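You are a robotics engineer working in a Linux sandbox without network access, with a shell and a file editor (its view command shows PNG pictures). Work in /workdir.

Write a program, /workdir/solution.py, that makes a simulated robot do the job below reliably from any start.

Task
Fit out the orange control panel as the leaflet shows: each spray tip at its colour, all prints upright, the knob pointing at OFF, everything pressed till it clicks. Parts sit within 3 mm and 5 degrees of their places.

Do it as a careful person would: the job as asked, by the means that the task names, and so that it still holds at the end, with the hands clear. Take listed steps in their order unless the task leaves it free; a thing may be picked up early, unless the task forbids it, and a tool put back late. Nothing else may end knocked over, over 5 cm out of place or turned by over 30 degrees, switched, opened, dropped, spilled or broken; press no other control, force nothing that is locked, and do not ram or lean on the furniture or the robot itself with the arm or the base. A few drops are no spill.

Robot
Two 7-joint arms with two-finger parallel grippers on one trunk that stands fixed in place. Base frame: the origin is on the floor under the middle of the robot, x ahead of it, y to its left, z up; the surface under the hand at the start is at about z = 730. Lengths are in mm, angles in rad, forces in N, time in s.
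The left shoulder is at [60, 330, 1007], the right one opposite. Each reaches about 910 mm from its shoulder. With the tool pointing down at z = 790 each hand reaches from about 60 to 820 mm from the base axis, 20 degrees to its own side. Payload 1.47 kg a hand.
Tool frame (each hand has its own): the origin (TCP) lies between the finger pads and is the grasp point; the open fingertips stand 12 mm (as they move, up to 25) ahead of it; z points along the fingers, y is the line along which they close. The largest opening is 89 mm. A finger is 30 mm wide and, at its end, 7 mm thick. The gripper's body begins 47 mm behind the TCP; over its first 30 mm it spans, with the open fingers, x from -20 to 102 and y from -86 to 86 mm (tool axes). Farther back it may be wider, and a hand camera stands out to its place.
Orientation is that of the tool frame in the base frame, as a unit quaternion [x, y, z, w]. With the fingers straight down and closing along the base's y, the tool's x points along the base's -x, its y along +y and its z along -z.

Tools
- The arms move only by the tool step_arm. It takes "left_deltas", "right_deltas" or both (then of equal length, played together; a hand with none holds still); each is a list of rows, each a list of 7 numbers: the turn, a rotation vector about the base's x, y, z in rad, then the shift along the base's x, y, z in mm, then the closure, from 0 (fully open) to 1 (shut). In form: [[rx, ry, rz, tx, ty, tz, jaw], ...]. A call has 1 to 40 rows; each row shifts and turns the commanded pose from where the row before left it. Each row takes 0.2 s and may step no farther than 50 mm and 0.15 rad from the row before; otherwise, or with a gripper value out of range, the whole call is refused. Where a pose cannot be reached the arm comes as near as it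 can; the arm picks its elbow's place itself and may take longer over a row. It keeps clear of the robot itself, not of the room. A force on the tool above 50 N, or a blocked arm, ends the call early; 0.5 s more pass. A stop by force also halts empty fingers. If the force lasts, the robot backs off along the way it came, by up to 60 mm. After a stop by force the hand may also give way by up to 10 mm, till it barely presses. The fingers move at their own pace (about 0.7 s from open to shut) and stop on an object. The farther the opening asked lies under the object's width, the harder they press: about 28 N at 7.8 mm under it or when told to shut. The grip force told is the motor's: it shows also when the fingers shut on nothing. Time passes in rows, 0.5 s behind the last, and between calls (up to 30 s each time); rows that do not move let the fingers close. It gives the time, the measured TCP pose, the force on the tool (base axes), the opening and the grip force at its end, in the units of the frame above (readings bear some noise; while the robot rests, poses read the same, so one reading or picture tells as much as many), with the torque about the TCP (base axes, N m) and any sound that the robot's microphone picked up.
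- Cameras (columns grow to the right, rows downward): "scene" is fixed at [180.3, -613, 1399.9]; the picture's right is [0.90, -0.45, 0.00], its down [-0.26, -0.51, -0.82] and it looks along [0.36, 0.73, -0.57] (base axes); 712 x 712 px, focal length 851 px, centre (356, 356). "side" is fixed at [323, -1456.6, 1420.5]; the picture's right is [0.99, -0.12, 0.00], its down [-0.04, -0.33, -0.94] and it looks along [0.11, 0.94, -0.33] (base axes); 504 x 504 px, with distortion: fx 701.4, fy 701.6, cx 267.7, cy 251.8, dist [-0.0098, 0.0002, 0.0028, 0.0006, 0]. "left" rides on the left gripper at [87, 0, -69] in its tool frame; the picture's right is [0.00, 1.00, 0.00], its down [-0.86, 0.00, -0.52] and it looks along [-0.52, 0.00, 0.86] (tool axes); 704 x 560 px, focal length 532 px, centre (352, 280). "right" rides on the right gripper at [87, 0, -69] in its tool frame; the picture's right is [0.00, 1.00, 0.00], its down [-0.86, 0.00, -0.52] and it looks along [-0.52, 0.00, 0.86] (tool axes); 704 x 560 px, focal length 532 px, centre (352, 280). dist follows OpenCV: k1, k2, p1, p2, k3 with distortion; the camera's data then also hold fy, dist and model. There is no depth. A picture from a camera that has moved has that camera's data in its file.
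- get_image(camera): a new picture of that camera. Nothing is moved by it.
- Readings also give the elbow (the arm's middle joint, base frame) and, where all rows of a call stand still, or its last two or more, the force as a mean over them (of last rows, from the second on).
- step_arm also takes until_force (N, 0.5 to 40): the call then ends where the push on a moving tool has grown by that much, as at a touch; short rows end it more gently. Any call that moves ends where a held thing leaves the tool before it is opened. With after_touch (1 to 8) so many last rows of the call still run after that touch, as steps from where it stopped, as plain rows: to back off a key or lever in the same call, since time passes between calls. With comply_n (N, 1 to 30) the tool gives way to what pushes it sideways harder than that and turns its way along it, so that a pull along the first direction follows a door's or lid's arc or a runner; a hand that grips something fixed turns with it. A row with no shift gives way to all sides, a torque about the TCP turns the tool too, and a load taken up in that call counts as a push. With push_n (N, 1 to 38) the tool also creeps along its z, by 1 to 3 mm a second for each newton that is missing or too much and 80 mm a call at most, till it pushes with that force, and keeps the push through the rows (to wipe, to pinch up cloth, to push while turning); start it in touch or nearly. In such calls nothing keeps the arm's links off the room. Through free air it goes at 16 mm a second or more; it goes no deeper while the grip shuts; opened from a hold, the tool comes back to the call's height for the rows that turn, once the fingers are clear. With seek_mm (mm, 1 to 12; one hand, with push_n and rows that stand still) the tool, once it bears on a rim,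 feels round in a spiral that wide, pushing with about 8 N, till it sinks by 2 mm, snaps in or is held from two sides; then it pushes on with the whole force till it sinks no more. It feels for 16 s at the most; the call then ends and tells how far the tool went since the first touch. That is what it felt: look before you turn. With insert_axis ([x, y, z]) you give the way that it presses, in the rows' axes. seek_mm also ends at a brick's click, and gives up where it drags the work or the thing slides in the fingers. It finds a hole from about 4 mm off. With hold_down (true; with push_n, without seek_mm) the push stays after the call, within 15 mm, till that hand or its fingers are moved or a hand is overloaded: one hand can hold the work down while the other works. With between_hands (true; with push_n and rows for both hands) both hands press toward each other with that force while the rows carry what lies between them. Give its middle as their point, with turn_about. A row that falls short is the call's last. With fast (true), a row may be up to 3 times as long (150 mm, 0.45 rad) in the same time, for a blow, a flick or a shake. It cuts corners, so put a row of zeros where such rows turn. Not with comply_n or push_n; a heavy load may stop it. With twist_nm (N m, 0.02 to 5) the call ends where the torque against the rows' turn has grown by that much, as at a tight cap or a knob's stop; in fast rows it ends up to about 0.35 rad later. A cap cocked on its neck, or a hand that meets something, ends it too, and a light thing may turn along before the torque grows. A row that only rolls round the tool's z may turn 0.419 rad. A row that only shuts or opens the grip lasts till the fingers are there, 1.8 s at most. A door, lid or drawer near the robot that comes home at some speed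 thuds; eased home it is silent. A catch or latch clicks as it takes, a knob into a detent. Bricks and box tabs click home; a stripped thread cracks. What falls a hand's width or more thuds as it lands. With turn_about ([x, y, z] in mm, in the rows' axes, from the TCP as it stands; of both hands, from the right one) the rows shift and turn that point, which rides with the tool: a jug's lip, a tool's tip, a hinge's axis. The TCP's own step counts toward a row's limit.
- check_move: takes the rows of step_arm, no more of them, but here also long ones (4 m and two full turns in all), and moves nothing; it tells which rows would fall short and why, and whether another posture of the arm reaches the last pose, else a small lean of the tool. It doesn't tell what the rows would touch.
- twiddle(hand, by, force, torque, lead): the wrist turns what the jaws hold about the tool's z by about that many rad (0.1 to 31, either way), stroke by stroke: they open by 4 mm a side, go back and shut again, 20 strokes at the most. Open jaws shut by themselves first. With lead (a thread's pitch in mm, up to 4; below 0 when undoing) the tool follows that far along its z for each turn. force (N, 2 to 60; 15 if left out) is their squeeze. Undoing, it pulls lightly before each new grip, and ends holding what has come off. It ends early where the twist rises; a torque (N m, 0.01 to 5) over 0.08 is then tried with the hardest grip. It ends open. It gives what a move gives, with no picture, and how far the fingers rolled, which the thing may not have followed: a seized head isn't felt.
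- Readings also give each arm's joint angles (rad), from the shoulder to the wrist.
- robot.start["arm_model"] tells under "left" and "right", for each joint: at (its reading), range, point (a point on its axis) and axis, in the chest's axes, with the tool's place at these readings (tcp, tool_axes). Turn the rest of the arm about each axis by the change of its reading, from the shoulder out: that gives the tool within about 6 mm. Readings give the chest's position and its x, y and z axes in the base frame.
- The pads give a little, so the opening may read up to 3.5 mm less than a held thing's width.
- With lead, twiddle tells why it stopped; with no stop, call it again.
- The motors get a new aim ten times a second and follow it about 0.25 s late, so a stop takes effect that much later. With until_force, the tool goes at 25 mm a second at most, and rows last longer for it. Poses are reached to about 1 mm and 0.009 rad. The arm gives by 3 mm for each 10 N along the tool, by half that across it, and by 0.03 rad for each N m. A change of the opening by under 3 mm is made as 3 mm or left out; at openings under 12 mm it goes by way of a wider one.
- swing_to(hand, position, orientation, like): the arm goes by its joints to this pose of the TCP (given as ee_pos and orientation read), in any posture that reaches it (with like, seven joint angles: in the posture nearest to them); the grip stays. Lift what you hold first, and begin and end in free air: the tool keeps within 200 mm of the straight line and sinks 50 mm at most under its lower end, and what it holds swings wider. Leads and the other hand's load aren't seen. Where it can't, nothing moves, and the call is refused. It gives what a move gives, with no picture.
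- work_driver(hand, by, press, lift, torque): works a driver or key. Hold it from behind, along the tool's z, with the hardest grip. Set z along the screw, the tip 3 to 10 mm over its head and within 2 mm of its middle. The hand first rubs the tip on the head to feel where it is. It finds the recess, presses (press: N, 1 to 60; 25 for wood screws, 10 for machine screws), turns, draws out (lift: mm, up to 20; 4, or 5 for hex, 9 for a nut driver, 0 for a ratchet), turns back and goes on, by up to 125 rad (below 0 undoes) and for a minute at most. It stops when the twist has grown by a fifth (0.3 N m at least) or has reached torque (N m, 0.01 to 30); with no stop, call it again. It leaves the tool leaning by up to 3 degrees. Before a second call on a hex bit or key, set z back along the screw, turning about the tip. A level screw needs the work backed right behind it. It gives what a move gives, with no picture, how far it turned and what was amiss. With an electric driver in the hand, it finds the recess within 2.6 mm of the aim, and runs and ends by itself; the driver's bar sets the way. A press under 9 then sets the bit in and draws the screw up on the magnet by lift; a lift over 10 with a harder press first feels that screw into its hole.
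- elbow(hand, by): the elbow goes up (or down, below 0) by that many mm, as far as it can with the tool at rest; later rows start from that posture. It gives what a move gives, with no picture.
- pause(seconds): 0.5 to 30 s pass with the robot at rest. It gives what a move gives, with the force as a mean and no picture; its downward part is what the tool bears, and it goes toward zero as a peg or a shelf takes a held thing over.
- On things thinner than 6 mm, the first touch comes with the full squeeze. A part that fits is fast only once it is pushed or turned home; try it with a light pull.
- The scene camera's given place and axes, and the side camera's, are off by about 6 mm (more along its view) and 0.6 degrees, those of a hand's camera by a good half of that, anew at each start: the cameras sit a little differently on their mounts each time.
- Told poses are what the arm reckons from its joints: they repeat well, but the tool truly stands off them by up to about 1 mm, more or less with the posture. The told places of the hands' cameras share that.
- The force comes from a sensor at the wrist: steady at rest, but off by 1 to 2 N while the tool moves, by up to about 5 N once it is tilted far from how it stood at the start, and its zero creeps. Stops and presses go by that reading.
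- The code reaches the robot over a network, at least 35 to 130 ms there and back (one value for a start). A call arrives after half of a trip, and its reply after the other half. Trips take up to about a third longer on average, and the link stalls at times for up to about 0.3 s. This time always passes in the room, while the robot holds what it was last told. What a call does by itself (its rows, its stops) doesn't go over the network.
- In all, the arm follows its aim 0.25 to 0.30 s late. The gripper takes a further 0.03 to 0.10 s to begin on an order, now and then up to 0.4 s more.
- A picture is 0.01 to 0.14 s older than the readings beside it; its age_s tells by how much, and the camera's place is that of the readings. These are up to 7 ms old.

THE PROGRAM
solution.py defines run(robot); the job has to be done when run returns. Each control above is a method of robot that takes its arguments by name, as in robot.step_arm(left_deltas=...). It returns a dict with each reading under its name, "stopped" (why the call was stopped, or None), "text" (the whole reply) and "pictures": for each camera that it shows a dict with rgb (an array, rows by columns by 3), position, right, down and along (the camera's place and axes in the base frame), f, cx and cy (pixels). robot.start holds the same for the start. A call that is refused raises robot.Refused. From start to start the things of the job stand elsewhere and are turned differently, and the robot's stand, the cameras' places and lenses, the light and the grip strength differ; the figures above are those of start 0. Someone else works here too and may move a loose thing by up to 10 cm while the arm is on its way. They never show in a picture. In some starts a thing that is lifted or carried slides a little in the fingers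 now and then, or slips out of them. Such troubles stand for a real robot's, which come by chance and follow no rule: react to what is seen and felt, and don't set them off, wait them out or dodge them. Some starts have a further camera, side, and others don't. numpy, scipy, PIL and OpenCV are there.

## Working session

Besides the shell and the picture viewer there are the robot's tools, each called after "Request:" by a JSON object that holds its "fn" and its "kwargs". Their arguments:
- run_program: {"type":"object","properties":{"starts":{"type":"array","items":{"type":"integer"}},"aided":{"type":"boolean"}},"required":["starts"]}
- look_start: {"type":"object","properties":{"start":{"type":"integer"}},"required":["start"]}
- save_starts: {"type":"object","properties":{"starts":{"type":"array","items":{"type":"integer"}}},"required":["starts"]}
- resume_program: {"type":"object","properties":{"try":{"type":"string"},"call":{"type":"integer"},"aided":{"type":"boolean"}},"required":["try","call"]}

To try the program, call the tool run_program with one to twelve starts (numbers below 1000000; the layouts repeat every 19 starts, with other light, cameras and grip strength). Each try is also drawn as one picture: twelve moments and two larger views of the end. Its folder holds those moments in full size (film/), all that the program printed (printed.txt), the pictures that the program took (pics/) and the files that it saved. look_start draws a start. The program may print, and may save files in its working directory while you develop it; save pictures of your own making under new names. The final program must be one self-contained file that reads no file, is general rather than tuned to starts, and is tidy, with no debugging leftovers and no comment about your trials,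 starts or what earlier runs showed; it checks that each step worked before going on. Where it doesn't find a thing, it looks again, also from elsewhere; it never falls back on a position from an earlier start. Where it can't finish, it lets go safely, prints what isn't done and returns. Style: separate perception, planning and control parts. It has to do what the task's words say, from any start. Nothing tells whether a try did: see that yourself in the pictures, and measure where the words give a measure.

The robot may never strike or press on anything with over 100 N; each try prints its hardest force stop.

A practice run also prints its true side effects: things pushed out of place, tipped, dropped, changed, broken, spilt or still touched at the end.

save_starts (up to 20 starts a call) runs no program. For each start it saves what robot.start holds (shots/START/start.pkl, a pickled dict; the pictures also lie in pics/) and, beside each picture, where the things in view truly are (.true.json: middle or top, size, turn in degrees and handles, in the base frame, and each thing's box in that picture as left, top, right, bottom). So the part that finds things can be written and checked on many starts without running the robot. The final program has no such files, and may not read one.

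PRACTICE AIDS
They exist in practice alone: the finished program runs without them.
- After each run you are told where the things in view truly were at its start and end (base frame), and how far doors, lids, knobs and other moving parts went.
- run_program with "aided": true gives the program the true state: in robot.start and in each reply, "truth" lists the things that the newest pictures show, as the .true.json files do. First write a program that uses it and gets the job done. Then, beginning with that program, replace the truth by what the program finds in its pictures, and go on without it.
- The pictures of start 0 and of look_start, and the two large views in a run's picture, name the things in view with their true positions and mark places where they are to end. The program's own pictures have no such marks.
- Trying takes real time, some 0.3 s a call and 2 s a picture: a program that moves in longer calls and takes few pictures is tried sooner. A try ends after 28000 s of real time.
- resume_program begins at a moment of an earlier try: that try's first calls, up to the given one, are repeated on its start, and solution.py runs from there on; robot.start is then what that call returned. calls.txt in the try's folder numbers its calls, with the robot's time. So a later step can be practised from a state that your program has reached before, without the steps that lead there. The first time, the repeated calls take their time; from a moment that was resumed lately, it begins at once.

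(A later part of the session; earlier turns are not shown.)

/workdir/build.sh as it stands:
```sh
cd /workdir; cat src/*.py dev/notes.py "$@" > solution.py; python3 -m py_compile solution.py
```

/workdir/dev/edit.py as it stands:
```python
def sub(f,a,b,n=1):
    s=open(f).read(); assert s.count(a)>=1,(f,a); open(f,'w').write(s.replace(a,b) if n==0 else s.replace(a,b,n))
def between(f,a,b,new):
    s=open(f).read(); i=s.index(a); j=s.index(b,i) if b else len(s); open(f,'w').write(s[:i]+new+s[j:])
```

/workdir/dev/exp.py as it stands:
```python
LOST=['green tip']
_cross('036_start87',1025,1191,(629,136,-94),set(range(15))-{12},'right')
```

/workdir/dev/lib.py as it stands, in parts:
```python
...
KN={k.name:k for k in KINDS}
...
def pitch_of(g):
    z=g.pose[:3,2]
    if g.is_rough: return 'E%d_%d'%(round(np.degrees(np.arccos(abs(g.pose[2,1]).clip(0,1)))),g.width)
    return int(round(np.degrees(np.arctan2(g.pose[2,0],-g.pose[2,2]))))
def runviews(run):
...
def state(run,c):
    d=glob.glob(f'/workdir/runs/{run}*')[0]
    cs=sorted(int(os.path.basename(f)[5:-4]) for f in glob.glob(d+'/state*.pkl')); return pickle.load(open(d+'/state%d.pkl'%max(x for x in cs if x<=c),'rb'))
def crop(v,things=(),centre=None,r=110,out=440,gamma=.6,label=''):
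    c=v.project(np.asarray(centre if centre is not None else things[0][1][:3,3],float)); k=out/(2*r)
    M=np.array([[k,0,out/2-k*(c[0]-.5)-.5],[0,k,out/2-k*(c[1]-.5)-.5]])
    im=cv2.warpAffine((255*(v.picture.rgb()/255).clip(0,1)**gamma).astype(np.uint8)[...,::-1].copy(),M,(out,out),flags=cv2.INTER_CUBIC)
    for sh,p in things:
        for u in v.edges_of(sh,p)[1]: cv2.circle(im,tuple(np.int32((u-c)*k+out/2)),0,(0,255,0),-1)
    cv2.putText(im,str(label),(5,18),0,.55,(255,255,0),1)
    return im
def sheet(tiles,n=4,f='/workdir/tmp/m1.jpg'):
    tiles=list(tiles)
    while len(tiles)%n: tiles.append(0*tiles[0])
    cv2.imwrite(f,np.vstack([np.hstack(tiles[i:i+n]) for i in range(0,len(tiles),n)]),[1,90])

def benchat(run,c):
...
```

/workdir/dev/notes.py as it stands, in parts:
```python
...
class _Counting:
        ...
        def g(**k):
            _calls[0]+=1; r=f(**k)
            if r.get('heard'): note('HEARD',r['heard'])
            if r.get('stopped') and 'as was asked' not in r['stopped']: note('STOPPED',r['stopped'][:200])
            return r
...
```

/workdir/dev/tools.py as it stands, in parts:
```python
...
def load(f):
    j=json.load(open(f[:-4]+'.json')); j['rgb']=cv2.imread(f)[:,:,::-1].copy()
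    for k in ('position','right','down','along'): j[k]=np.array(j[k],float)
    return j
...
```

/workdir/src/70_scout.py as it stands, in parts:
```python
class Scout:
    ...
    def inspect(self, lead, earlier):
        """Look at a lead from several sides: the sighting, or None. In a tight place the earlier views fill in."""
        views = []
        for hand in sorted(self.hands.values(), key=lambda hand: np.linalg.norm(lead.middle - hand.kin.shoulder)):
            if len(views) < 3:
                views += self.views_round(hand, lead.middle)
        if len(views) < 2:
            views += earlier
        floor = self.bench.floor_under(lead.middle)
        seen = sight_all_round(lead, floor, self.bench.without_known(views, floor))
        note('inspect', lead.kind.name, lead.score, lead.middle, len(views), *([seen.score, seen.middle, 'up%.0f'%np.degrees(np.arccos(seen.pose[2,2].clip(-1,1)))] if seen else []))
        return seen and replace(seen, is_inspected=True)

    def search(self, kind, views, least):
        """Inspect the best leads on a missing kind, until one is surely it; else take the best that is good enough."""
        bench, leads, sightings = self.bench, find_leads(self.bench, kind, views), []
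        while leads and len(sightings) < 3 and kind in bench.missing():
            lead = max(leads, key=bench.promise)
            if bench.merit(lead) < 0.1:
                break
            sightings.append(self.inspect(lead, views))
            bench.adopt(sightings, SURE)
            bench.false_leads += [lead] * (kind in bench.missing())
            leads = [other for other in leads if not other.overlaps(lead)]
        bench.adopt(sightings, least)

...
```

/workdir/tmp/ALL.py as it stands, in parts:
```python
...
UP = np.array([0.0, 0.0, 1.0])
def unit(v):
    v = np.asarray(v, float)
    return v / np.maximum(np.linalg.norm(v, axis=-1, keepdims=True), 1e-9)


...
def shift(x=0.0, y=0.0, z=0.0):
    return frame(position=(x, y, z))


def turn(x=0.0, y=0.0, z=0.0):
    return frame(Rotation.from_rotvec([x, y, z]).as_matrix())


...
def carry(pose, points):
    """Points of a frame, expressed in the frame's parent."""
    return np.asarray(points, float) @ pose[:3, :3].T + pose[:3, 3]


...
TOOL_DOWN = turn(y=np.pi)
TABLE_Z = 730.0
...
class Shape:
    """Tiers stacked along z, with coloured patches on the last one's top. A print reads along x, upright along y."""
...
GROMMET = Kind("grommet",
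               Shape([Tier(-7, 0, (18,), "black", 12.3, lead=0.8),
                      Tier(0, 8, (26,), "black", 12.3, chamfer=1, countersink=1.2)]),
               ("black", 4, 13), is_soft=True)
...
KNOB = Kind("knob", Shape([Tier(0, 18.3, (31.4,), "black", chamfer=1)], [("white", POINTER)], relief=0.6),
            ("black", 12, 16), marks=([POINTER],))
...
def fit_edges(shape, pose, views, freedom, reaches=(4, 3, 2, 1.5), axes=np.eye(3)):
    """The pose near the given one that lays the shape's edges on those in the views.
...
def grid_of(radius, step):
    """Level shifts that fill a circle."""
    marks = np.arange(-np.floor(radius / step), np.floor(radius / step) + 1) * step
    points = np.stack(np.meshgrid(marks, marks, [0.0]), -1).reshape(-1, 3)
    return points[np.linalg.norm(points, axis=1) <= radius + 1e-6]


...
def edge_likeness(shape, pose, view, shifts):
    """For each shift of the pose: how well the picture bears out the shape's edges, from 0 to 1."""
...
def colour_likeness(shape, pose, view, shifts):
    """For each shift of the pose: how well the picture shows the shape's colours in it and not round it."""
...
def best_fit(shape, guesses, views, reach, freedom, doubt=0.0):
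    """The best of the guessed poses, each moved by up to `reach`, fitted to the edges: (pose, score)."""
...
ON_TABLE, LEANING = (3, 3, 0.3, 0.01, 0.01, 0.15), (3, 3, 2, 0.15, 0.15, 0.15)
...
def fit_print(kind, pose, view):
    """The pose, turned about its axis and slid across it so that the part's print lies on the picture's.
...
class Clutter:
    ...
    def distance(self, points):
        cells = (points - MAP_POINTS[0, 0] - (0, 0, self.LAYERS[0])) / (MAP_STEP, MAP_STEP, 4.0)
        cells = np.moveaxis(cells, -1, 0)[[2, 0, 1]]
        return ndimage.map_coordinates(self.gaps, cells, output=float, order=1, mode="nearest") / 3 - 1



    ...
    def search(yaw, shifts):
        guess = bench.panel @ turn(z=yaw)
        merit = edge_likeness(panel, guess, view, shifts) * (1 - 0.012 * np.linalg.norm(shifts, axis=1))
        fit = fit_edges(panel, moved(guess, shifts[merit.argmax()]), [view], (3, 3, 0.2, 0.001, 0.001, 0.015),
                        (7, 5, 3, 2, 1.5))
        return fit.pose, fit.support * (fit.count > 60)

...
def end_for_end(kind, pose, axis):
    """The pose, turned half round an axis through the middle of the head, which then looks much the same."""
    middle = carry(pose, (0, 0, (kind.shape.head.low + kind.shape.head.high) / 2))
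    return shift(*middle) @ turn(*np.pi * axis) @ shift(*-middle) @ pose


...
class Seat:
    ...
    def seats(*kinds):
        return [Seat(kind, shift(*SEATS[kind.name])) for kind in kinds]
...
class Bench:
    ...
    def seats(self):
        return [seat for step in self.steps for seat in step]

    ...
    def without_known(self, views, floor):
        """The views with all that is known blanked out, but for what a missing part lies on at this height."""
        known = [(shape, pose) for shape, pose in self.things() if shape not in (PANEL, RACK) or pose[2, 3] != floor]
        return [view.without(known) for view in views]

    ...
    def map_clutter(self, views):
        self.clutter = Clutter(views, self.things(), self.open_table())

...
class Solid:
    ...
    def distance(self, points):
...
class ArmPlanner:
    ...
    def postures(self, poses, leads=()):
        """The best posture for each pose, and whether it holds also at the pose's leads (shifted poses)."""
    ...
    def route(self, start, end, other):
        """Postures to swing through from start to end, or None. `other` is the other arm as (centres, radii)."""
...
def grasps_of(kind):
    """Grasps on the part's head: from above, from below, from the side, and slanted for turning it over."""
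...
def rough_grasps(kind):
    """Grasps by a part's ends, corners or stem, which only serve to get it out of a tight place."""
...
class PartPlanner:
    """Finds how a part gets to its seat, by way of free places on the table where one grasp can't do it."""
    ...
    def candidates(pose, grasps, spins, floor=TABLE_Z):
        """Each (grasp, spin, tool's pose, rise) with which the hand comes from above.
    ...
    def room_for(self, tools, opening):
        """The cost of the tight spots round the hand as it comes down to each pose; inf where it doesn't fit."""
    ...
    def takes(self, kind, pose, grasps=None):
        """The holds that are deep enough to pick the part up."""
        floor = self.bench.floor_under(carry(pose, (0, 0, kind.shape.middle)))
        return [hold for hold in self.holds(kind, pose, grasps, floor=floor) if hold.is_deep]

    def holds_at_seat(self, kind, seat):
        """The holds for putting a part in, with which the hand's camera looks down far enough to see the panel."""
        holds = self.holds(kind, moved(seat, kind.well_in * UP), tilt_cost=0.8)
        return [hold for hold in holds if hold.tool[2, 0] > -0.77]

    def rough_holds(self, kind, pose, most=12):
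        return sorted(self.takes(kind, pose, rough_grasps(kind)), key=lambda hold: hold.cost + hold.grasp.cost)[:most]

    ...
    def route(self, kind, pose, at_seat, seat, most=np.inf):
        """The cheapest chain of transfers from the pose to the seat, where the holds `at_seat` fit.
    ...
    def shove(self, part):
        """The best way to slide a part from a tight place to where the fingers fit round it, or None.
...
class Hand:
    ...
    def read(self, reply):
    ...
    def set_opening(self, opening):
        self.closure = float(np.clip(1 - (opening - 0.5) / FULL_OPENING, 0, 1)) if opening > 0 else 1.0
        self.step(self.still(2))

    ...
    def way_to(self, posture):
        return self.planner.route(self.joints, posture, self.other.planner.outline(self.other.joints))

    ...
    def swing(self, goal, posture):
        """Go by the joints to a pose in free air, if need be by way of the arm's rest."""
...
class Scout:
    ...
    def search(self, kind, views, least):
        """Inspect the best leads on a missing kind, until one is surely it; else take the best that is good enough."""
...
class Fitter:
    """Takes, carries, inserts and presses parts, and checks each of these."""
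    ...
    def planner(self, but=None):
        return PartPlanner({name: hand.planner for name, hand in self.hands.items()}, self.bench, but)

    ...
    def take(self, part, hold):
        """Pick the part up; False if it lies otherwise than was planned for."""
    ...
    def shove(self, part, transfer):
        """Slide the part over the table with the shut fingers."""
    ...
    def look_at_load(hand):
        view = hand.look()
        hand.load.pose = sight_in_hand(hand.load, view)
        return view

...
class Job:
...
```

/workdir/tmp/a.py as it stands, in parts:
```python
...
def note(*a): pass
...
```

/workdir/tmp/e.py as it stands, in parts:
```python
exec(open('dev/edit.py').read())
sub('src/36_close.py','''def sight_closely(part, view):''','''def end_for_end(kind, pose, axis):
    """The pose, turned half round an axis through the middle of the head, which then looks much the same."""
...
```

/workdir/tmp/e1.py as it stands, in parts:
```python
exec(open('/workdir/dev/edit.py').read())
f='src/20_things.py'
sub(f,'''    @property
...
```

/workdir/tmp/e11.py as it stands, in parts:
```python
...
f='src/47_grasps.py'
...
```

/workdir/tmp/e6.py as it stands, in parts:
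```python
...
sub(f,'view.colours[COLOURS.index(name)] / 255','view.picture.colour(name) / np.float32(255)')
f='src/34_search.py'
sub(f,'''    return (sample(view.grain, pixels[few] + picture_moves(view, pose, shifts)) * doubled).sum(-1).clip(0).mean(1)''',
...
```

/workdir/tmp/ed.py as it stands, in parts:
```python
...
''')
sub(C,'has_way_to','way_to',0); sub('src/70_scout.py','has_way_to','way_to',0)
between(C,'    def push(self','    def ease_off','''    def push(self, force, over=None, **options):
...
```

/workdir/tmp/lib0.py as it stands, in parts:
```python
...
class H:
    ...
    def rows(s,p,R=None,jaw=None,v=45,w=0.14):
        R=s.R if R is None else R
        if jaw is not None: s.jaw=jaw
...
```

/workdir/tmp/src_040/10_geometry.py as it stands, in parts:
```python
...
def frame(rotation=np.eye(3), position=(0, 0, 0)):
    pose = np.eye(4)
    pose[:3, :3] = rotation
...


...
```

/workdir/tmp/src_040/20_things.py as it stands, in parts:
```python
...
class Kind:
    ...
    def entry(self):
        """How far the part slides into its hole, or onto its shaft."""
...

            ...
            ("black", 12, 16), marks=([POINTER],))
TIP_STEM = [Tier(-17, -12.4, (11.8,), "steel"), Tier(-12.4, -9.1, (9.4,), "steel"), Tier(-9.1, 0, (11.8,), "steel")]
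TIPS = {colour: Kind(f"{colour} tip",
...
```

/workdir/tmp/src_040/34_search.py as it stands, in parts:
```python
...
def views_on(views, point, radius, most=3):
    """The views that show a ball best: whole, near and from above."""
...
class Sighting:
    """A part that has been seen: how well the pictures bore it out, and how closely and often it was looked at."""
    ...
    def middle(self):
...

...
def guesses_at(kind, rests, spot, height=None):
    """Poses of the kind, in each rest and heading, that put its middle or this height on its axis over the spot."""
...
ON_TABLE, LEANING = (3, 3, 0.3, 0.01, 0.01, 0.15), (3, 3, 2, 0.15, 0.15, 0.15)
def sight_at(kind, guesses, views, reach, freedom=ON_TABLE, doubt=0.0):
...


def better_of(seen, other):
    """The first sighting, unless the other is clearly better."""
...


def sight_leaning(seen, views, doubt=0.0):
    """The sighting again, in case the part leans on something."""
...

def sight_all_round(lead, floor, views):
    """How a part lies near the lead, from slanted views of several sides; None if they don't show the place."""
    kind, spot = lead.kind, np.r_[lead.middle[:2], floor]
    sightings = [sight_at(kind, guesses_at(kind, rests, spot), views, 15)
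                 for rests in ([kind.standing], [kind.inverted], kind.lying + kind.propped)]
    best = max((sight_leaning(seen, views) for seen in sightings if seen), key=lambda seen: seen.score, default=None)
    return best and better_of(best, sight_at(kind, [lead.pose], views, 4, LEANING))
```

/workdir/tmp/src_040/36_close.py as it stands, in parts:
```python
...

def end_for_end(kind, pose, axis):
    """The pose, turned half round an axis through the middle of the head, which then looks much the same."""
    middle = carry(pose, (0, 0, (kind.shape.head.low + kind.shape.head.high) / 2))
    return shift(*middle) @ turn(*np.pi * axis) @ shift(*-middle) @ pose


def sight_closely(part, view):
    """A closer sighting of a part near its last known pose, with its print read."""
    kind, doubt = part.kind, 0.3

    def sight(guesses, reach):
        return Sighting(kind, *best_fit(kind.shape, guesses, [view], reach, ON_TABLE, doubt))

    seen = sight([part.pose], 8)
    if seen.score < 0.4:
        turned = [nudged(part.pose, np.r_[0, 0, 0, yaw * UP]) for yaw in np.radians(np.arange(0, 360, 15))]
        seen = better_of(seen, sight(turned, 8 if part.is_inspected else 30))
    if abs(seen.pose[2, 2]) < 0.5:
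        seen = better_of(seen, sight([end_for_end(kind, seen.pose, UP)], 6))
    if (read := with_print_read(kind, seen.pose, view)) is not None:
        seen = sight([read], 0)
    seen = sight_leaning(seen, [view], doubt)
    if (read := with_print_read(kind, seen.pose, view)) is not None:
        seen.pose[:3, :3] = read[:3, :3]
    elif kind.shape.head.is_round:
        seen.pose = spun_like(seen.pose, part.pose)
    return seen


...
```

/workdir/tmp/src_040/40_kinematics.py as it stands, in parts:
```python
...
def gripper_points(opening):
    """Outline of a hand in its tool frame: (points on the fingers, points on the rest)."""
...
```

View /workdir/tmp/m1.jpg

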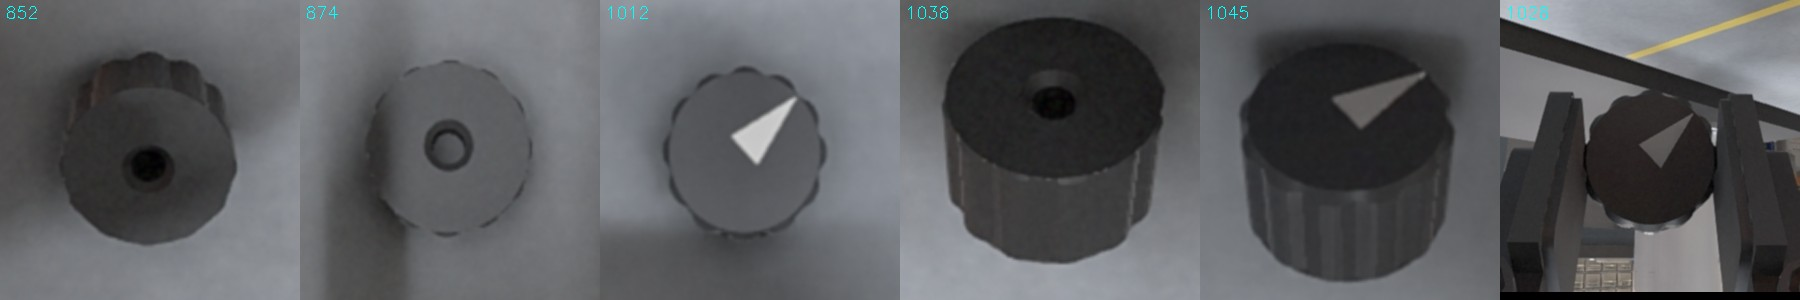

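```bash
cd /workdir && cat > /tmp/d.py <<'E'
exec(open('/workdir/dev/lib.py').read())
import re
k=KNOB; rows=[]; tiles=[]
for d in sorted(glob.glob('runs/042_*')+glob.glob('runs/036_start8[0-7]')):
    run=os.path.basename(d); g=runviews(run); L=open(d+'/notes.txt').read().split('\n'); cur=None; n=0
    for l in L:
        w=l.split()
        if len(w)<2: continue
        if w[1]=='==': cur=(np.array(re.findall(r'\[([^\]]*)\]',l)[0].split(),float),float(re.search(r'up(\d+)',l).group(1))) if w[2]=='knob' else None; c0=int(w[0])
        if w[1]=='SETBACK': cur=None
        if cur and w[1] in('seen','in'):
            c=max(x for x in g.calls if x<=int(w[0])); v=g(c)
            if w[1]=='in': pose=v.tool@g.loads[c].pose; pose=fit_edges(k.shape,pose,[v],(1.5,1.5,1.5,.01,.01,.01)).pose
            else:
                S=state(run,c0); p=[q for m,q,s in S['loose'] if m=='knob'][0]
                pose=best_fit(Shape(k.shape.tiers),[p],[v],8,ON_TABLE,.3)[0]
            ends=[pose,end_for_end(k,pose,pose[:3,0])]; f=[unit(v.pose[:3,3]-carry(e,(0,0,k.shape.high)))@e[:3,2] for e in ends]; j=int(np.argmax(f))
            m=fit_print(k,ends[j],v)[1]; rows.append((m,f[j],run,c,w[1],j,ends[j],v if False else None))
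            rows[-1]=rows[-1]+(crop(v,[],carry(ends[j],(0,0,9)),r=95,out=120,label='%.2f %.2f'%(m,f[j])),)
rows.sort(key=lambda r:r[0])
print(len(rows),[round(r[0],2) for r in rows])
sheet([r[-1] for r in rows[:84]],14)
E
python3 /tmp/d.py
```

```text
223 [np.float64(0.02), np.float64(0.03), np.float64(0.03), np.float64(0.03), np.float64(0.03), np.float64(0.03), np.float64(0.04), np.float64(0.04), np.float64(0.04), np.float64(0.05), np.float64(0.05), np.float64(0.05), np.float64(0.05), np.float64(0.05), np.float64(0.05), np.float64(0.06), np.float64(0.06), np.float64(0.06), np.float64(0.06), np.float64(0.06), np.float64(0.06), np.float64(0.06), np.float64(0.06), np.float64(0.06), np.float64(0.07), np.float64(0.07), np.float64(0.07), np.float64(0.07), np.float64(0.07), np.float64(0.07), np.float64(0.07), np.float64(0.07), np.float64(0.08), np.float64(0.08), np.float64(0.08), np.float64(0.08), np.float64(0.08), np.float64(0.08), np.float64(0.08), np.float64(0.09), np.float64(0.09), np.float64(0.09), np.float64(0.09), np.float64(0.09), np.float64(0.09), np.float64(0.1), np.float64(0.1), np.float64(0.1), np.float64(0.1), np.float64(0.1), np.float64(0.11), np.float64(0.11), np.float64(0.11), np.float64(0.11), np.float64(0.11), np.float64(0.11), np.float64(0.11), np.float64(0.11), np.float64(0.11), np.float64(0.11), np.float64(0.11), np.float64(0.11), np.float64(0.12), np.float64(0.12), np.float64(0.12), np.float64(0.12), np.float64(0.12), np.float64(0.12), np.float64(0.13), np.float64(0.13), np.float64(0.13), np.float64(0.13), np.float64(0.14), np.float64(0.14), np.float64(0.14), np.float64(0.16), np.float64(0.16), np.float64(0.16), np.float64(0.16), np.float64(0.17), np.float64(0.18), np.float64(0.18), np.float64(0.19), np.float64(0.2), np.float64(0.21), np.float64(0.21), np.float64(0.22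), np.float64(0.24), np.float64(0.24), np.float64(0.25), np.float64(0.33), np.float64(0.43), np.float64(0.45), np.float64(0.45), np.float64(0.45), np.float64(0.46), np.float64(0.46), np.float64(0.46), np.float64(0.47), np.float64(0.47), np.float64(0.48), np.float64(0.49), np.float64(0.49), np.float64(0.49), np.float64(0.5), np.float64(0.5), np.float64(0.5), np.float64(0.51), np.float64(0.52), np.float64(0.53), np.float64(0.54), np.float64(0.54), np.float64(0.54), np.float64(0.55), np.float64(0.55), np.float64(0.56), np.float64(0.57), np.float64(0.57), np.float64(0.57), np.float64(0.58), np.float64(0.58), np.float64(0.58), np.float64(0.58), np.float64(0.59), np.float64(0.59), np.float64(0.59), np.float64(0.59), np.float64(0.6), np.float64(0.62), np.float64(0.63), np.float64(0.63), np.float64(0.64), np.float64(0.64), np.float64(0.64), np.float64(0.65), np.float64(0.65), np.float64(0.66), np.float64(0.66), np.float64(0.67), np.float64(0.67), np.float64(0.67), np.float64(0.67), np.float64(0.67), np.float64(0.68), np.float64(0.68), np.float64(0.69), np.float64(0.69), np.float64(0.69), np.float64(0.69), np.float64(0.69), np.float64(0.7), np.float64(0.7), np.float64(0.7), np.float64(0.7), np.float64(0.7), np.float64(0.7), np.float64(0.71), np.float64(0.71), np.float64(0.71), np.float64(0.71), np.float64(0.71), np.float64(0.71), np.float64(0.72), np.float64(0.72), np.float64(0.72), np.float64(0.72), np.float64(0.72), np.float64(0.73), np.float64(0.73), np.float64(0.73), np.float64(0.73), np.float64(0.73), np.float64(0.73), np.float64(0.73), np.float64(0.74), np.float64(0.74), np.float64(0.74), np.float64(0.74), np.float64(0.74), np.float64(0.75), np.float64(0.75), np.float64(0.75), np.float64(0.75), np.float64(0.75), np.float64(0.76), np.float64(0.76), np.float64(0.76), np.float64(0.76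), np.float64(0.76), np.float64(0.76), np.float64(0.77), np.float64(0.77), np.float64(0.77), np.float64(0.77), np.float64(0.77), np.float64(0.77), np.float64(0.78), np.float64(0.78), np.float64(0.78), np.float64(0.78), np.float64(0.78), np.float64(0.78), np.float64(0.78), np.float64(0.78), np.float64(0.78), np.float64(0.79), np.float64(0.79), np.float64(0.79), np.float64(0.79), np.float64(0.8), np.float64(0.8), np.float64(0.8), np.float64(0.81), np.float64(0.81), np.float64(0.82), np.float64(0.83), np.float64(0.83), np.float64(0.84), np.float64(0.84), np.float64(0.84), np.float64(0.85), np.float64(0.86), np.float64(0.86)]
```

View /workdir/tmp/m1.jpg

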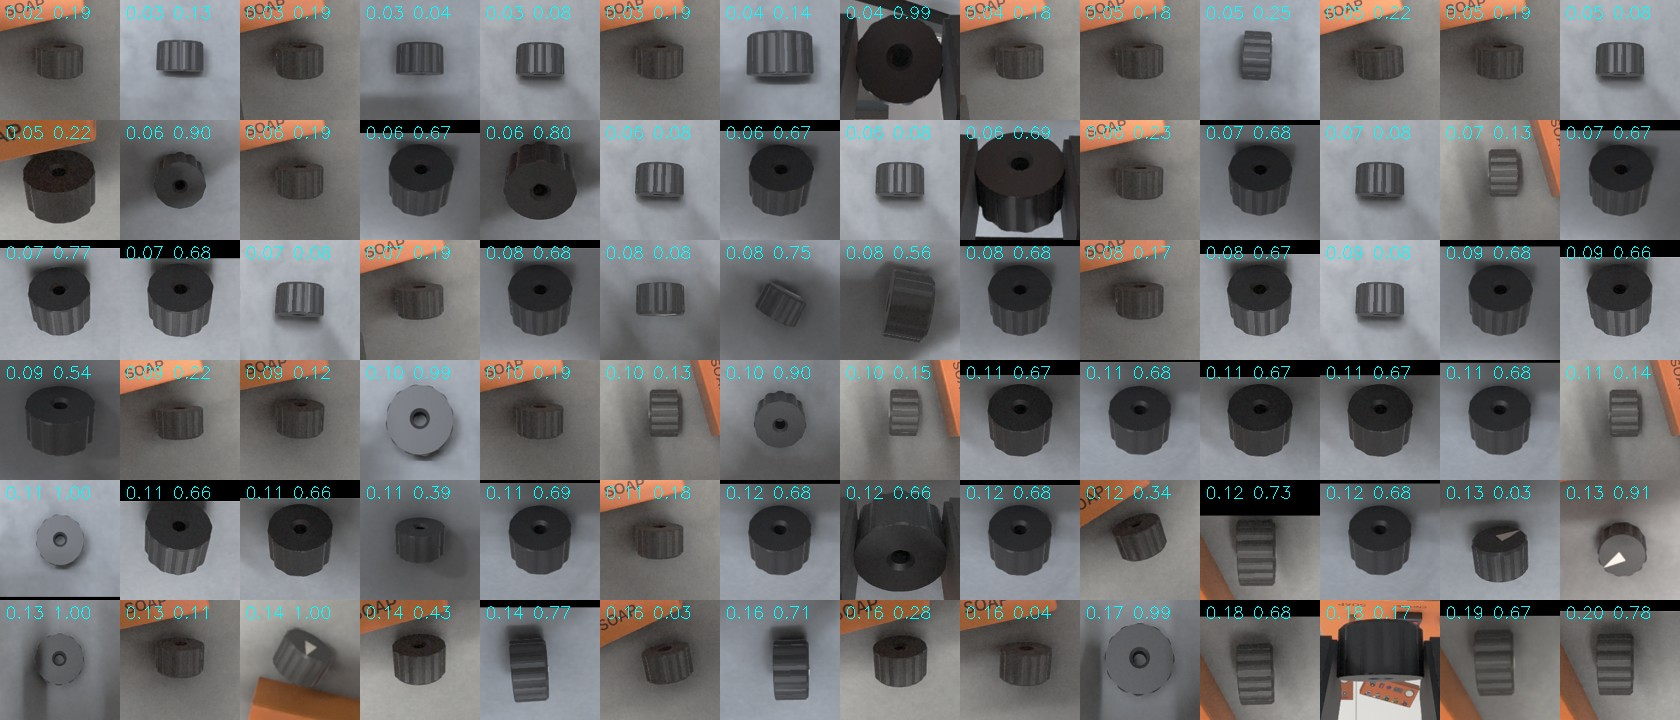

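```bash
cd /workdir && python3 - <<'E'
exec(open('dev/edit.py').read())
sub('src/20_things.py','TIP_STEM = [','BLANK_KNOB = replace(KNOB, shape=Shape(KNOB.shape.tiers))\nTIP_STEM = [')
s=open('src/36_close.py').read(); i=s.index('def end_for_end'); j=s.index('def sight_closely'); efe=s[i:j]
open('src/36_close.py','w').write(s[:i]+s[j:])
sub('src/34_search.py','def sight_all_round(',efe+'''def right_way_up(pose, views):
    """The knob's pose, turned end for end where the view that faces an end best shows the pointer to be elsewhere."""
    ends = (pose, end_for_end(KNOB, pose, pose[:3, 0]))
    facing, k, view = max(((unit(view.pose[:3, 3] - pose[:3, 3]) @ ends[k][:3, 2], k, view)
                           for view in views for k in (0, 1)), key=lambda entry: entry[0])
    if facing < 0.4:
        return pose
    read, match = fit_print(KNOB, ends[k], view)
    return frame(read[:3, :3], ends[k][:3, 3]) if match > 0.3 else ends[1 - k]


def sight_all_round(''')
between('src/34_search.py','    kind, spot = lead.kind, np.r_[lead.middle[:2], floor]',None,'''    kind, spot = BLANK_KNOB if lead.kind is KNOB else lead.kind, np.r_[lead.middle[:2], floor]
    sightings = [sight_at(kind, guesses_at(kind, rests, spot), views, 15)
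                 for rests in ([kind.standing], [kind.inverted], kind.lying + kind.propped)]
    best = max((sight_leaning(seen, views) for seen in sightings if seen), key=lambda seen: seen.score, default=None)
    best = best and better_of(best, sight_at(kind, [lead.pose], views, 4, LEANING))
    if best and lead.kind is KNOB:
        return Sighting(KNOB, right_way_up(best.pose, views_on(views, spot, KNOB.shape.radius, 5) or views), best.score)
    return best
''')
sub('src/36_close.py','''    kind, doubt = part.kind, 0.3
''','''    kind, doubt = BLANK_KNOB if part.kind is KNOB and part.pose[2, 2] < 0.8 else part.kind, 0.3
''')
sub('src/36_close.py','''    seen = sight_leaning(seen, [view], doubt)
''','''    seen = sight_leaning(seen, [view], doubt)
    if part.kind is KNOB:
        seen.pose = right_way_up(seen.pose, [view])
''')
E
grep -n "def spun_like" -A8 src/10_geometry.py
f(){ awk -v p="$2" '$0~p{f=1} f' runs/$1/notes.txt | grep -v "slab\|rack\|fits\|HEARD\|  panel\| in hand\|touch\|hover\| top \|^[0-9]*   \|seen\|grip\|lean\|push\| panel 0\|seek" | cut -c1-190 | head -$3; echo; }
f 042_start13 "DROP white" 24; f 042_start16 "DROP black" 20;  f 042_start15 "doesn.t sit" 22
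```

```text
80:def spun_like(pose, other):
81-    """The pose, turned about its own z as near to the other as it goes."""
82-    return pose @ turn(z=heading(inverse(pose) @ other))
83-
84-
85-def gap_xy(a, b):
86-    return float(np.linalg.norm(a[:2, 3] - b[:2, 3]))
87-
88-
1388 DROP white tip [585.2 56.9 888.0] [3.7 6.0 0.0]
1389 SETBACK Setback('the white tip slipped out of the fingers') 
1471 inspect green tip 0.44 [744.7 -136.8 740.8] 4 0.43 [745.1 -136.4 741.2] up90
1474 inspect white tip 0.43 [927.9 469.7 740.3] 20 0.43 [927.8 469.5 740.3] up74
1474 stock [('red tip', 0.44, [637.0, -73.0, 741.0]), ('green tip', 0.43, [745.0, -136.0, 741.0]), ('white tip', 0.43, [928.0, 470.0, 740.0])] []
1474 == green tip [744.5 -136.4 741.2] up90 [('right', -70, (1.7)), ('right', -35, (2.2))]
1496 down [0.2 0.4 -0.1|0.0 0.1 0.1] True
1498 == green tip [335.2 55.4 741.0] up90 [('right', -35, (2.2))]
1549 == red tip [636.8 -72.5 740.7] up90 [('right', -90, (2.1)), ('left', -35, (2.3))]
1568 DROP red tip [572.0 -14.8 868.8] [-3.0 2.3 0.0]
1569 SETBACK Setback('the red tip slipped out of the fingers') 
1649 inspect red tip 0.47 [773.0 15.2 741.2] 4 0.51 [772.7 15.9 741.5] up90
1649 stock [('white tip', 0.43, [928.0, 470.0, 740.0]), ('red tip', 0.51, [773.0, 16.0, 742.0])] []
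1649 == red tip [772.7 15.3 741.5] up90 [('left', 'E0_33', (2.0)), ('left', -35, (2.3))]
1670 down [-0.1 -0.2 -0.1|0.4 0.0 0.1] True
1672 == red tip [424.9 54.8 741.0] up90 [('left', -35, (2.3))]
1729 SETBACK Setback('no part can be brought to the white tip at (52, 40) on the panel') 
1812 inspect white tip 0.31 [734.9 -89.6 746.4] 4 0.37 [735.3 -88.8 746.0] up180
1819 inspect white tip 0.31 [907.1 460.6 740.3] 21 0.25 [912.0 465.2 741.0] up90
1821 inspect white tip 0.42 [927.6 469.5 740.3] 20 0.41 [927.2 470.0 740.3] up73
1821 stock [('white tip', 0.41, [927.0, 470.0, 740.0])] []
1821 GIVEUP ['the white tip at (52, 40) on the panel']
1821 SETBACK Setback('no part can be brought to the white tip at (52, 40) on the panel') 
1887 stock [] []

2245 DROP black tip [702.0 -9.3 911.7] [1.5 1.5 0.0]
2246 SETBACK Setback('the black tip slipped out of the fingers') 
2326 inspect black tip 0.20 [554.1 -263.6 740.8] 5 0.20 [546.9 -266.8 746.5] up180
2333 inspect black tip 0.17 [885.9 337.5 740.3] 20 0.14 [886.4 333.3 741.7] up62
2346 inspect black tip 0.15 [647.1 -63.5 741.0] 4 0.25 [642.0 -61.2 741.0] up90
2424 inspect black tip 0.23 [475.9 -79.2 740.9] 5 0.17 [479.2 -82.7 740.9] up90
2440 inspect black tip 0.31 [628.7 -369.0 741.0] 5 0.17 [623.6 -372.2 740.2] up73
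2453 inspect black tip 0.14 [660.9 -190.8 740.9] 4 0.12 [654.9 -193.6 741.6] up68
2453 stock [('red tip', 0.57, [681.0, 347.0, 747.0])] ['black tip']
2453 == red tip [681.0 346.7 746.1] up180 [('left', -125, (2.8)), ('left', -35, (2.3))]
2455 SETBACK NoWay('the left arm has no clear way') 
2532 inspect black tip 0.20 [706.3 -185.8 740.9] 4 0.16 [710.6 -187.6 740.9] up90
2548 inspect black tip 0.28 [656.9 -262.5 746.5] 5 0.20 [655.3 -266.6 746.7] up0
2564 inspect black tip 0.27 [624.2 -347.2 740.9] 5 0.17 [615.2 -337.4 740.0] up73
2642 inspect black tip 0.12 [479.2 -85.7 756.3] 5 0.09 [490.3 -96.8 755.8] up73
2658 inspect black tip 0.23 [576.4 -419.2 746.5] 5 0.23 [595.4 -426.9 742.6] up67
2674 inspect black tip 0.23 [618.2 -419.5 746.4] 5 0.20 [612.5 -427.2 740.2] up74
2674 stock [('red tip', 0.57, [681.0, 347.0, 747.0])] ['black tip']
2674 == red tip [681.0 346.7 746.1] up180 [('left', -125, (3.0)), ('left', -35, (2.3))]
2703 down [-0.7 1.4 3.3|-0.2 0.3 -0.1] True

469 SETBACK Setback("the grommet doesn't sit in its seat") 
550 inspect grommet 0.43 [693.2 196.4 765.6] 4 0.38 [693.3 196.4 770.8] up180
564 inspect grommet 0.21 [664.5 -266.5 741.4] 4 0.16 [658.1 -266.0 742.5] up158
564 stock [('gauge', 0.8, [447.0, 123.0, 743.0]), ('white tip', 0.71, [541.0, -86.0, 751.0]), ('grommet', 0.71, [406.0, 304.0, 738.0]), ('grommet', 0.63, [648.0, 339.0, 737.0]), ('grommet', 
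564 == grommet [693.3 196.4 771.3] up180 [('left', -125, (3.6)), ('left', 55, (2.7)), ('left', 0, (1.2))]
586 down [0.1 0.1 4.4|-0.0 -0.3 0.0] True
588 == grommet [405.8 304.0 737.7] up0 [('left', 0, (1.4))]
642 == grommet [648.3 338.7 736.9] up0 [('left', 0, (1.4))]
688 == grommet [397.7 397.7 736.8] up0 [('left', 24, (1.7))]
705 DROP grommet [581.0 299.5 919.8] [2.8 -2.9 0.0]
706 SETBACK Setback('the grommet slipped out of the fingers') 
789 inspect grommet 0.76 [380.2 -61.1 738.7] 5 0.66 [380.2 -60.1 737.1] up0
800 inspect grommet 0.59 [459.0 489.8 741.4] 2 0.65 [458.3 486.8 741.7] up147
800 stock [('gauge', 0.8, [447.0, 123.0, 743.0]), ('white tip', 0.71, [541.0, -86.0, 751.0]), ('knob', 0.57, [511.0, 27.0, 739.0]), ('meter', 0.57, [409.0, 47.0, 742.0]), ('yellow tip', 0.56
800 == grommet [380.2 -60.1 736.6] up0 [('left', 0, (1.2))]
855 SETBACK Setback('no part can be brought to the grommet at (104, 40) on the panel') 
933 inspect grommet 0.56 [458.6 489.5 741.5] 2 0.66 [458.5 486.2 742.3] up149
933 stock [('gauge', 0.8, [447.0, 123.0, 743.0]), ('white tip', 0.71, [541.0, -86.0, 751.0]), ('knob', 0.57, [511.0, 27.0, 739.0]), ('meter', 0.57, [409.0, 47.0, 742.0]), ('yellow tip', 0.56
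933 GIVEUP ['the grommet at (104, 40) on the panel']
933 SETBACK Setback('no part can be brought to the grommet at (104, 40) on the panel') 
996 stock [('gauge', 0.8, [447.0, 123.0, 743.0]), ('white tip', 0.71, [541.0, -86.0, 751.0]), ('knob', 0.57, [511.0, 27.0, 739.0]), ('meter', 0.57, [409.0, 47.0, 742.0]), ('yellow tip', 0.56
996 == meter [408.7 46.7 745.9] up0 [('left', 0, (1.2))]
```

```bash
cd /workdir && cat > /tmp/d.py <<'E'
exec(open('/workdir/dev/lib.py').read())
g=runviews('042_start16'); k=KN['black tip']
cs=[c for c in g.calls if 2333<c<=2346]; vs=[g(c) for c in cs]
b,arms=benchat('042_start16',2453)
tiles=[]
bare=b.without_known(vs,TABLE_Z)
for rests in ([k.standing],[k.inverted],k.lying+k.propped):
    for V in (bare,vs):
        s=sight_at(k,guesses_at(k,rests,np.array([647,-63.5,TABLE_Z])),V,15); print(round(s.score,2),s.middle,s.pose[2,2])
s=sight_at(k,guesses_at(k,[k.inverted],np.array([635,-61,TABLE_Z])),bare,3); print(s.score,s.middle,[ (round(edge_likeness(k.shape,s.pose,v,grid_of(.7,.7)).max(),2),round(colour_likeness(k.shape,s.pose,v,grid_of(.7,.7)).max(),2)) for v in bare])
tiles+=[crop(v,[(k.shape,s.pose)],r=55,out=300) for v in bare]
g=runviews('042_start15'); b,arms=benchat('042_start15',933); p=[x for x in b.loose if x.kind is GROMMET][0]
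print(b.room.wall_y,p.pose)
tiles+=[crop(g(c),[(GROMMET.shape,p.pose)],r=55,out=300) for c in [c for c in g.calls if c<=933][-2:]]
sheet(tiles,6)
P=PartPlanner(arms,b,p)
for G,name in ((grasps_of(GROMMET),'fine'),(rough_grasps(GROMMET),'rough')):
    C=list(P.candidates(p.pose,G,P.SPINS)); 
    fit=[]
    for gr,sp,t,r in C:
        c=P.room_for(t[None],gr.width+5)[0]
        if np.isfinite(c): fit.append((pitch_of(gr),round(r,1),t[:3,2].round(2),t[:3,0].round(2)))
    print(name,len(C),len(fit),fit[:8])
E
python3 /tmp/d.py
```

```text
0.14 [634.17 -60.72 746.53] 0.9999925441393259
0.52 [634.84 -61.07 747.5 ] 0.999970816535376
0.09 [635.78 -60.16 746.54] -0.9999967812408647
0.3 [636.09 -60.46 746.68] -0.9999504276882852
0.24 [642.01 -61.14 741.02] -0.0012472221019727188
0.18 [645.85 -59.03 741.04] -0.0012558576825434972
0.09470045922121567 [636.08 -60.17 746.49] [(np.float64(0.52), np.float64(0.51)), (np.float64(0.45), np.float64(0.02)), (np.float64(0.0), np.float64(0.02)), (np.float64(0.47), np.float64(0.02))]
494.0 [[ -1.     0.01   0.05 458.5 ]
 [  0.03   0.86   0.51 485.91]
 [ -0.04   0.51  -0.86 742.73]
 [  0.     0.     0.     1.  ]]
fine 38 0 []
rough 614 0 []
```

View /workdir/tmp/m1.jpg

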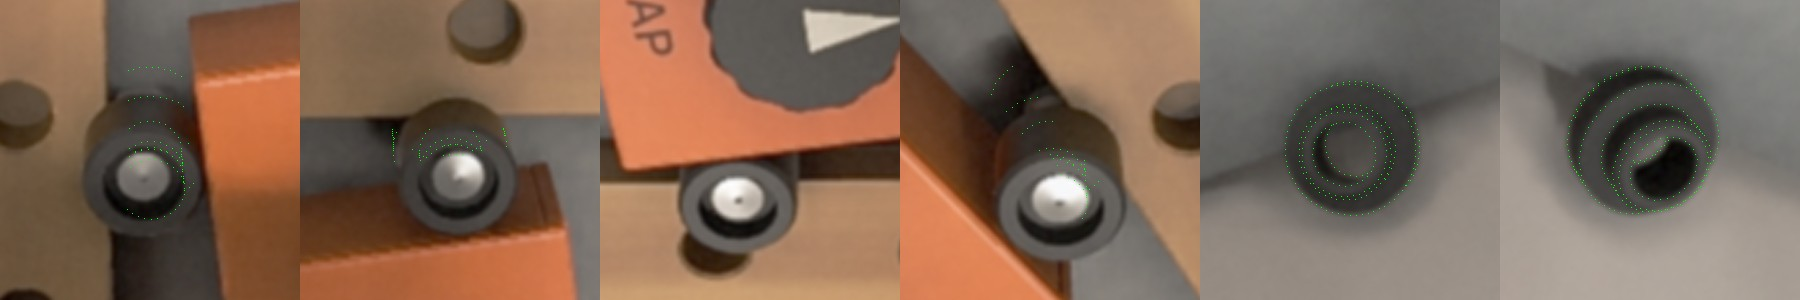

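```bash
cd /workdir && cat > /tmp/d.py <<'E'
exec(open('/workdir/dev/lib.py').read())
b,arms=benchat('042_start15',933); p=[x for x in b.loose if x.kind is GROMMET][0]
P=PartPlanner(arms,b,p)
C=list(P.candidates(p.pose,rough_grasps(GROMMET)+grasps_of(GROMMET),P.SPINS)); R=[]
for gr,sp,t,r in C:
    f,rest=(carry(t,q) for q in gripper_points(gr.width+5))
    R.append((min(b.room.distance(f).min(),b.room.distance(rest).min()-4),b.room.distance(f).min(),b.room.distance(rest).min(),b.clutter.distance(f+1.4*UP).min(),r,gr.width,*t[:3,2],*t[:3,0]))
R.sort(reverse=True); print(np.array(R[:8]))
print(Counter(g.width for g in rough_grasps(GROMMET)))
g=runviews('042_start16'); k=KN['black tip']
cs=[c for c in g.calls if 2333<c<=2346]; vs=[g(c) for c in cs]
b,arms=benchat('042_start16',2453)
s=sight_at(k,guesses_at(k,[k.standing],np.array([647,-63.5,TABLE_Z])),vs,15); b.loose.append(s)
b.map_clutter([g(c) for c in g.calls if 2246<c<2310])
P=PartPlanner(arms,b,s); goal=b.panel@b.seats[14].local
at=P.holds_at_seat(k,goal); print(len(at),len(P.takes(k,s.pose)),len(P.rough_holds(k,s.pose)))
r=P.route(k,s.pose,at,goal); print(r and [(t.take.hand,pitch_of(t.take.grasp),t.cost) for t in r])
t=P.shove(s); print(t and (t.pose[:3,3],t.cost))
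E
python3 /tmp/d.py; grep -n "def gripper_points" -A32 src/40_kinematics.py
```

```text
[[-0.29 -0.29 12.43 84.    7.54 26.    0.05  0.51 -0.86 -0.01 -0.86 -0.51]
 [-1.07 -1.07 22.34 84.    4.81 26.    0.05  0.68 -0.73  0.   -0.73 -0.68]
 [-4.59 -4.59  8.14 84.    4.98 26.    0.05  0.51 -0.86 -0.01 -0.86 -0.51]
 [-4.6  -4.6  16.49 84.    6.9  26.   -0.01  0.67 -0.74  0.26 -0.71 -0.65]
 [-5.08 -5.08  8.96 84.    8.54 26.    0.05  0.51 -0.86 -0.26 -0.82 -0.51]
 [-5.36 -5.36 18.05 84.    2.24 26.    0.05  0.68 -0.73  0.   -0.73 -0.68]
 [-5.69 -5.69 14.58 84.    5.85 26.    0.1   0.67 -0.73 -0.25 -0.7  -0.67]
 [-5.73 -5.73 22.49 84.    0.   26.    0.04  0.82 -0.57  0.01 -0.58 -0.82]]
Counter({26.0: 424, 15.0: 236, 26.5: 208, 27.0: 206, 24.0: 104})
198 0 0
None
None
16:def gripper_points(opening):
17-    """Outline of a hand in its tool frame: (points on the fingers, points on the rest)."""
18-    half, tip = opening / 2, fingertip_reach(opening)
19-    finger = np.vstack([box_points((-15, 15), (half, half + 7), (tip - 36, tip), 5),
20-                        box_points((-10, 10), (half + 13, half + 13.5), (tip - 36, tip - 13), 6)])
21-    linkage = np.vstack([box_points((-15, 15), (half, half + 20), (tip - 48, tip - 35), 11),
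22-                         box_points((-10, 10), (half + 20, half + 32), (tip - 62, tip - 48), 12),
23-                         box_points((-10, 10), (half + 32, half + 44), (tip - 85, tip - 62), 12)])
24-    mirror = np.array([1, -1, 1])
25-    rest = np.vstack([linkage, linkage * mirror,
26-                      box_points((-28, 28), (-54, 54), (-95, -45), 18),
27-                      box_points((-38, 38), (-54, 54), (-180, -95), 28),
28-                      box_points((-60, -30), (-24, 24), (-118, -76), 15),
29-                      carry(CAMERA_MOUNT, box_points((-16, 16), (-15, 15), (-29, 1), 15)),
30-                      np.linspace((38, 0, -125), (80, 0, -95), 4)])
31-    return np.vstack([finger, finger * mirror]), rest
32-
33-
34-class Kinematics:
35-    """One arm's joints, from the model that the robot reports."""
36-
37-    LIMIT_MARGIN = np.array([0.3, 0.2, 0.3, 0.33, 0.4, 0.2, 0.42])
38-    SWIVELS = (0.0, 0.35, -0.35, 0.75, -0.75)
39-
40-    def __init__(self, model, chest):
41-        self.zero = np.array(model["at"], float)
42-        self.limits = np.array(model["range"], float)
43-        self.points = np.array(model["point"], float) + chest
44-        self.axes = unit(model["axis"])
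45-        self.skews = np.array([np.cross(np.eye(3), axis) for axis in self.axes])
46-        self.tool = frame(Rotation.from_matrix(np.array(model["tool_axes"]).T).as_matrix(),
47-                          np.array(model["tcp"]) + chest)
48-        self.shoulder = self.points[0]
```

```bash
cd /workdir && python3 - <<'E'
exec(open('dev/edit.py').read())
sub('src/70_scout.py','''        if len(views) < 2:
            views += earlier
''','''        if len(views) == 1:
            views += earlier
''')
sub('src/70_scout.py','''            sightings.append(self.inspect(lead, views))
''','''            sightings += filter(None, [self.inspect(lead, views)])
''')
E
sed -n '/def inspect/,/def find_missing/p' src/70_scout.py | grep -v note; grep -n "== knob\|SETBACK" runs/036_start8[3-7]/notes.txt runs/036_start89/notes.txt runs/036_start90/notes.txt | cut -c1-120
cat > dev/knobdrop.py <<'E'

import random as _rnd
_R=_rnd.Random(SEED); _left=[DROPS]; _ins=Fitter.insert
def _ins2(self,seat,hold):
    if _left[0]<=0: _ins(self,seat,hold); return
    _left[0]-=1; hand=self.hands[hold.hand]
    note('UPRIGHT?',seat.kind.name); v=self.look_at_load(hand); p=hand.pose@hand.load.pose
    note('CHECK',fit_print(seat.kind,p,v)[1] if seat.kind.has_print else 0,p[2,2])
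    for _ in range(200):
        g=shift(_R.uniform(380,500),_R.uniform(-50,350),_R.uniform(860,900))@turn(z=_R.uniform(-3,3))@turn(y=_R.uniform(-1,1))@turn(x=_R.uniform(-.6,.6))@TOOL_DOWN
        q,f=hand.planner.postures([g])
        if f[0] and g[2,2]<-0.45 and hand.way_to(q[0]): break
    hand.swing(g,q[0]); note('DROP',hand.pose[:3,3]); hand.set_opening(hand.opening+16); hand.rest()
Fitter.insert=_ins2; Job.MOST_SETBACKS=14
_open=Job.open_seats
def _open2(self):
    s=_open(self); return s if s and s[0].kind is KNOB else []
Job.open_seats=_open2
E
```

```text
    def inspect(self, lead, earlier):
        """Look at a lead from several sides: the sighting, or None. In a tight place the earlier views fill in."""
        views = []
        for hand in sorted(self.hands.values(), key=lambda hand: np.linalg.norm(lead.middle - hand.kin.shoulder)):
            if len(views) < 3:
                views += self.views_round(hand, lead.middle)
        if len(views) == 1:
            views += earlier
        floor = self.bench.floor_under(lead.middle)
        seen = sight_all_round(lead, floor, self.bench.without_known(views, floor))
        return seen and replace(seen, is_inspected=True)

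    def search(self, kind, views, least):
        """Inspect the best leads on a missing kind, until one is surely it; else take the best that is good enough."""
        bench, leads, sightings = self.bench, find_leads(self.bench, kind, views), []
        while leads and len(sightings) < 3 and kind in bench.missing():
            lead = max(leads, key=bench.promise)
            if bench.merit(lead) < 0.1:
                break
            sightings += filter(None, [self.inspect(lead, views)])
            bench.adopt(sightings, SURE)
            bench.false_leads += [lead] * (kind in bench.missing())
            leads = [other for other in leads if not other.overlaps(lead)]
        bench.adopt(sightings, least)

    def find_missing(self, views, least):
runs/036_start83/notes.txt:182:511 SETBACK Setback("the indicator isn't where it was") 
runs/036_start83/notes.txt:219:691 == knob [383.0 285.6 731.1] up1 [('left', 0, (1.1))]
runs/036_start84/notes.txt:160:452 SETBACK Setback("the rocker isn't where it was") 
runs/036_start84/notes.txt:213:657 == knob [534.0 209.5 730.8] up1 [('left', 0, (1.1))]
runs/036_start85/notes.txt:206:607 == knob [525.2 226.9 732.1] up0 [('left', 0, (1.2))]
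runs/036_start86/notes.txt:206:617 == knob [415.8 -15.6 730.4] up0 [('left', 0, (1.1))]
runs/036_start87/notes.txt:213:658 == knob [459.5 143.1 730.5] up0 [('left', 0, (1.1))]
runs/036_start89/notes.txt:207:592 == knob [494.9 179.2 730.0] up0 [('left', 0, (1.1))]
runs/036_start90/notes.txt:14:116 SETBACK Setback('the fingers missed the grommet') 
runs/036_start90/notes.txt:217:708 == knob [487.9 -5.0 730.5] up0 [('left', 0, (1.1))]
```

```bash
cd /workdir && printf 'SEED=1;DROPS=7\n' > tmp/h.py && printf "_resume('036_start86',617)\n" > dev/exp.py && sh build.sh tmp/h.py dev/knobdrop.py dev/exp.py
```

```text
(no output)
```

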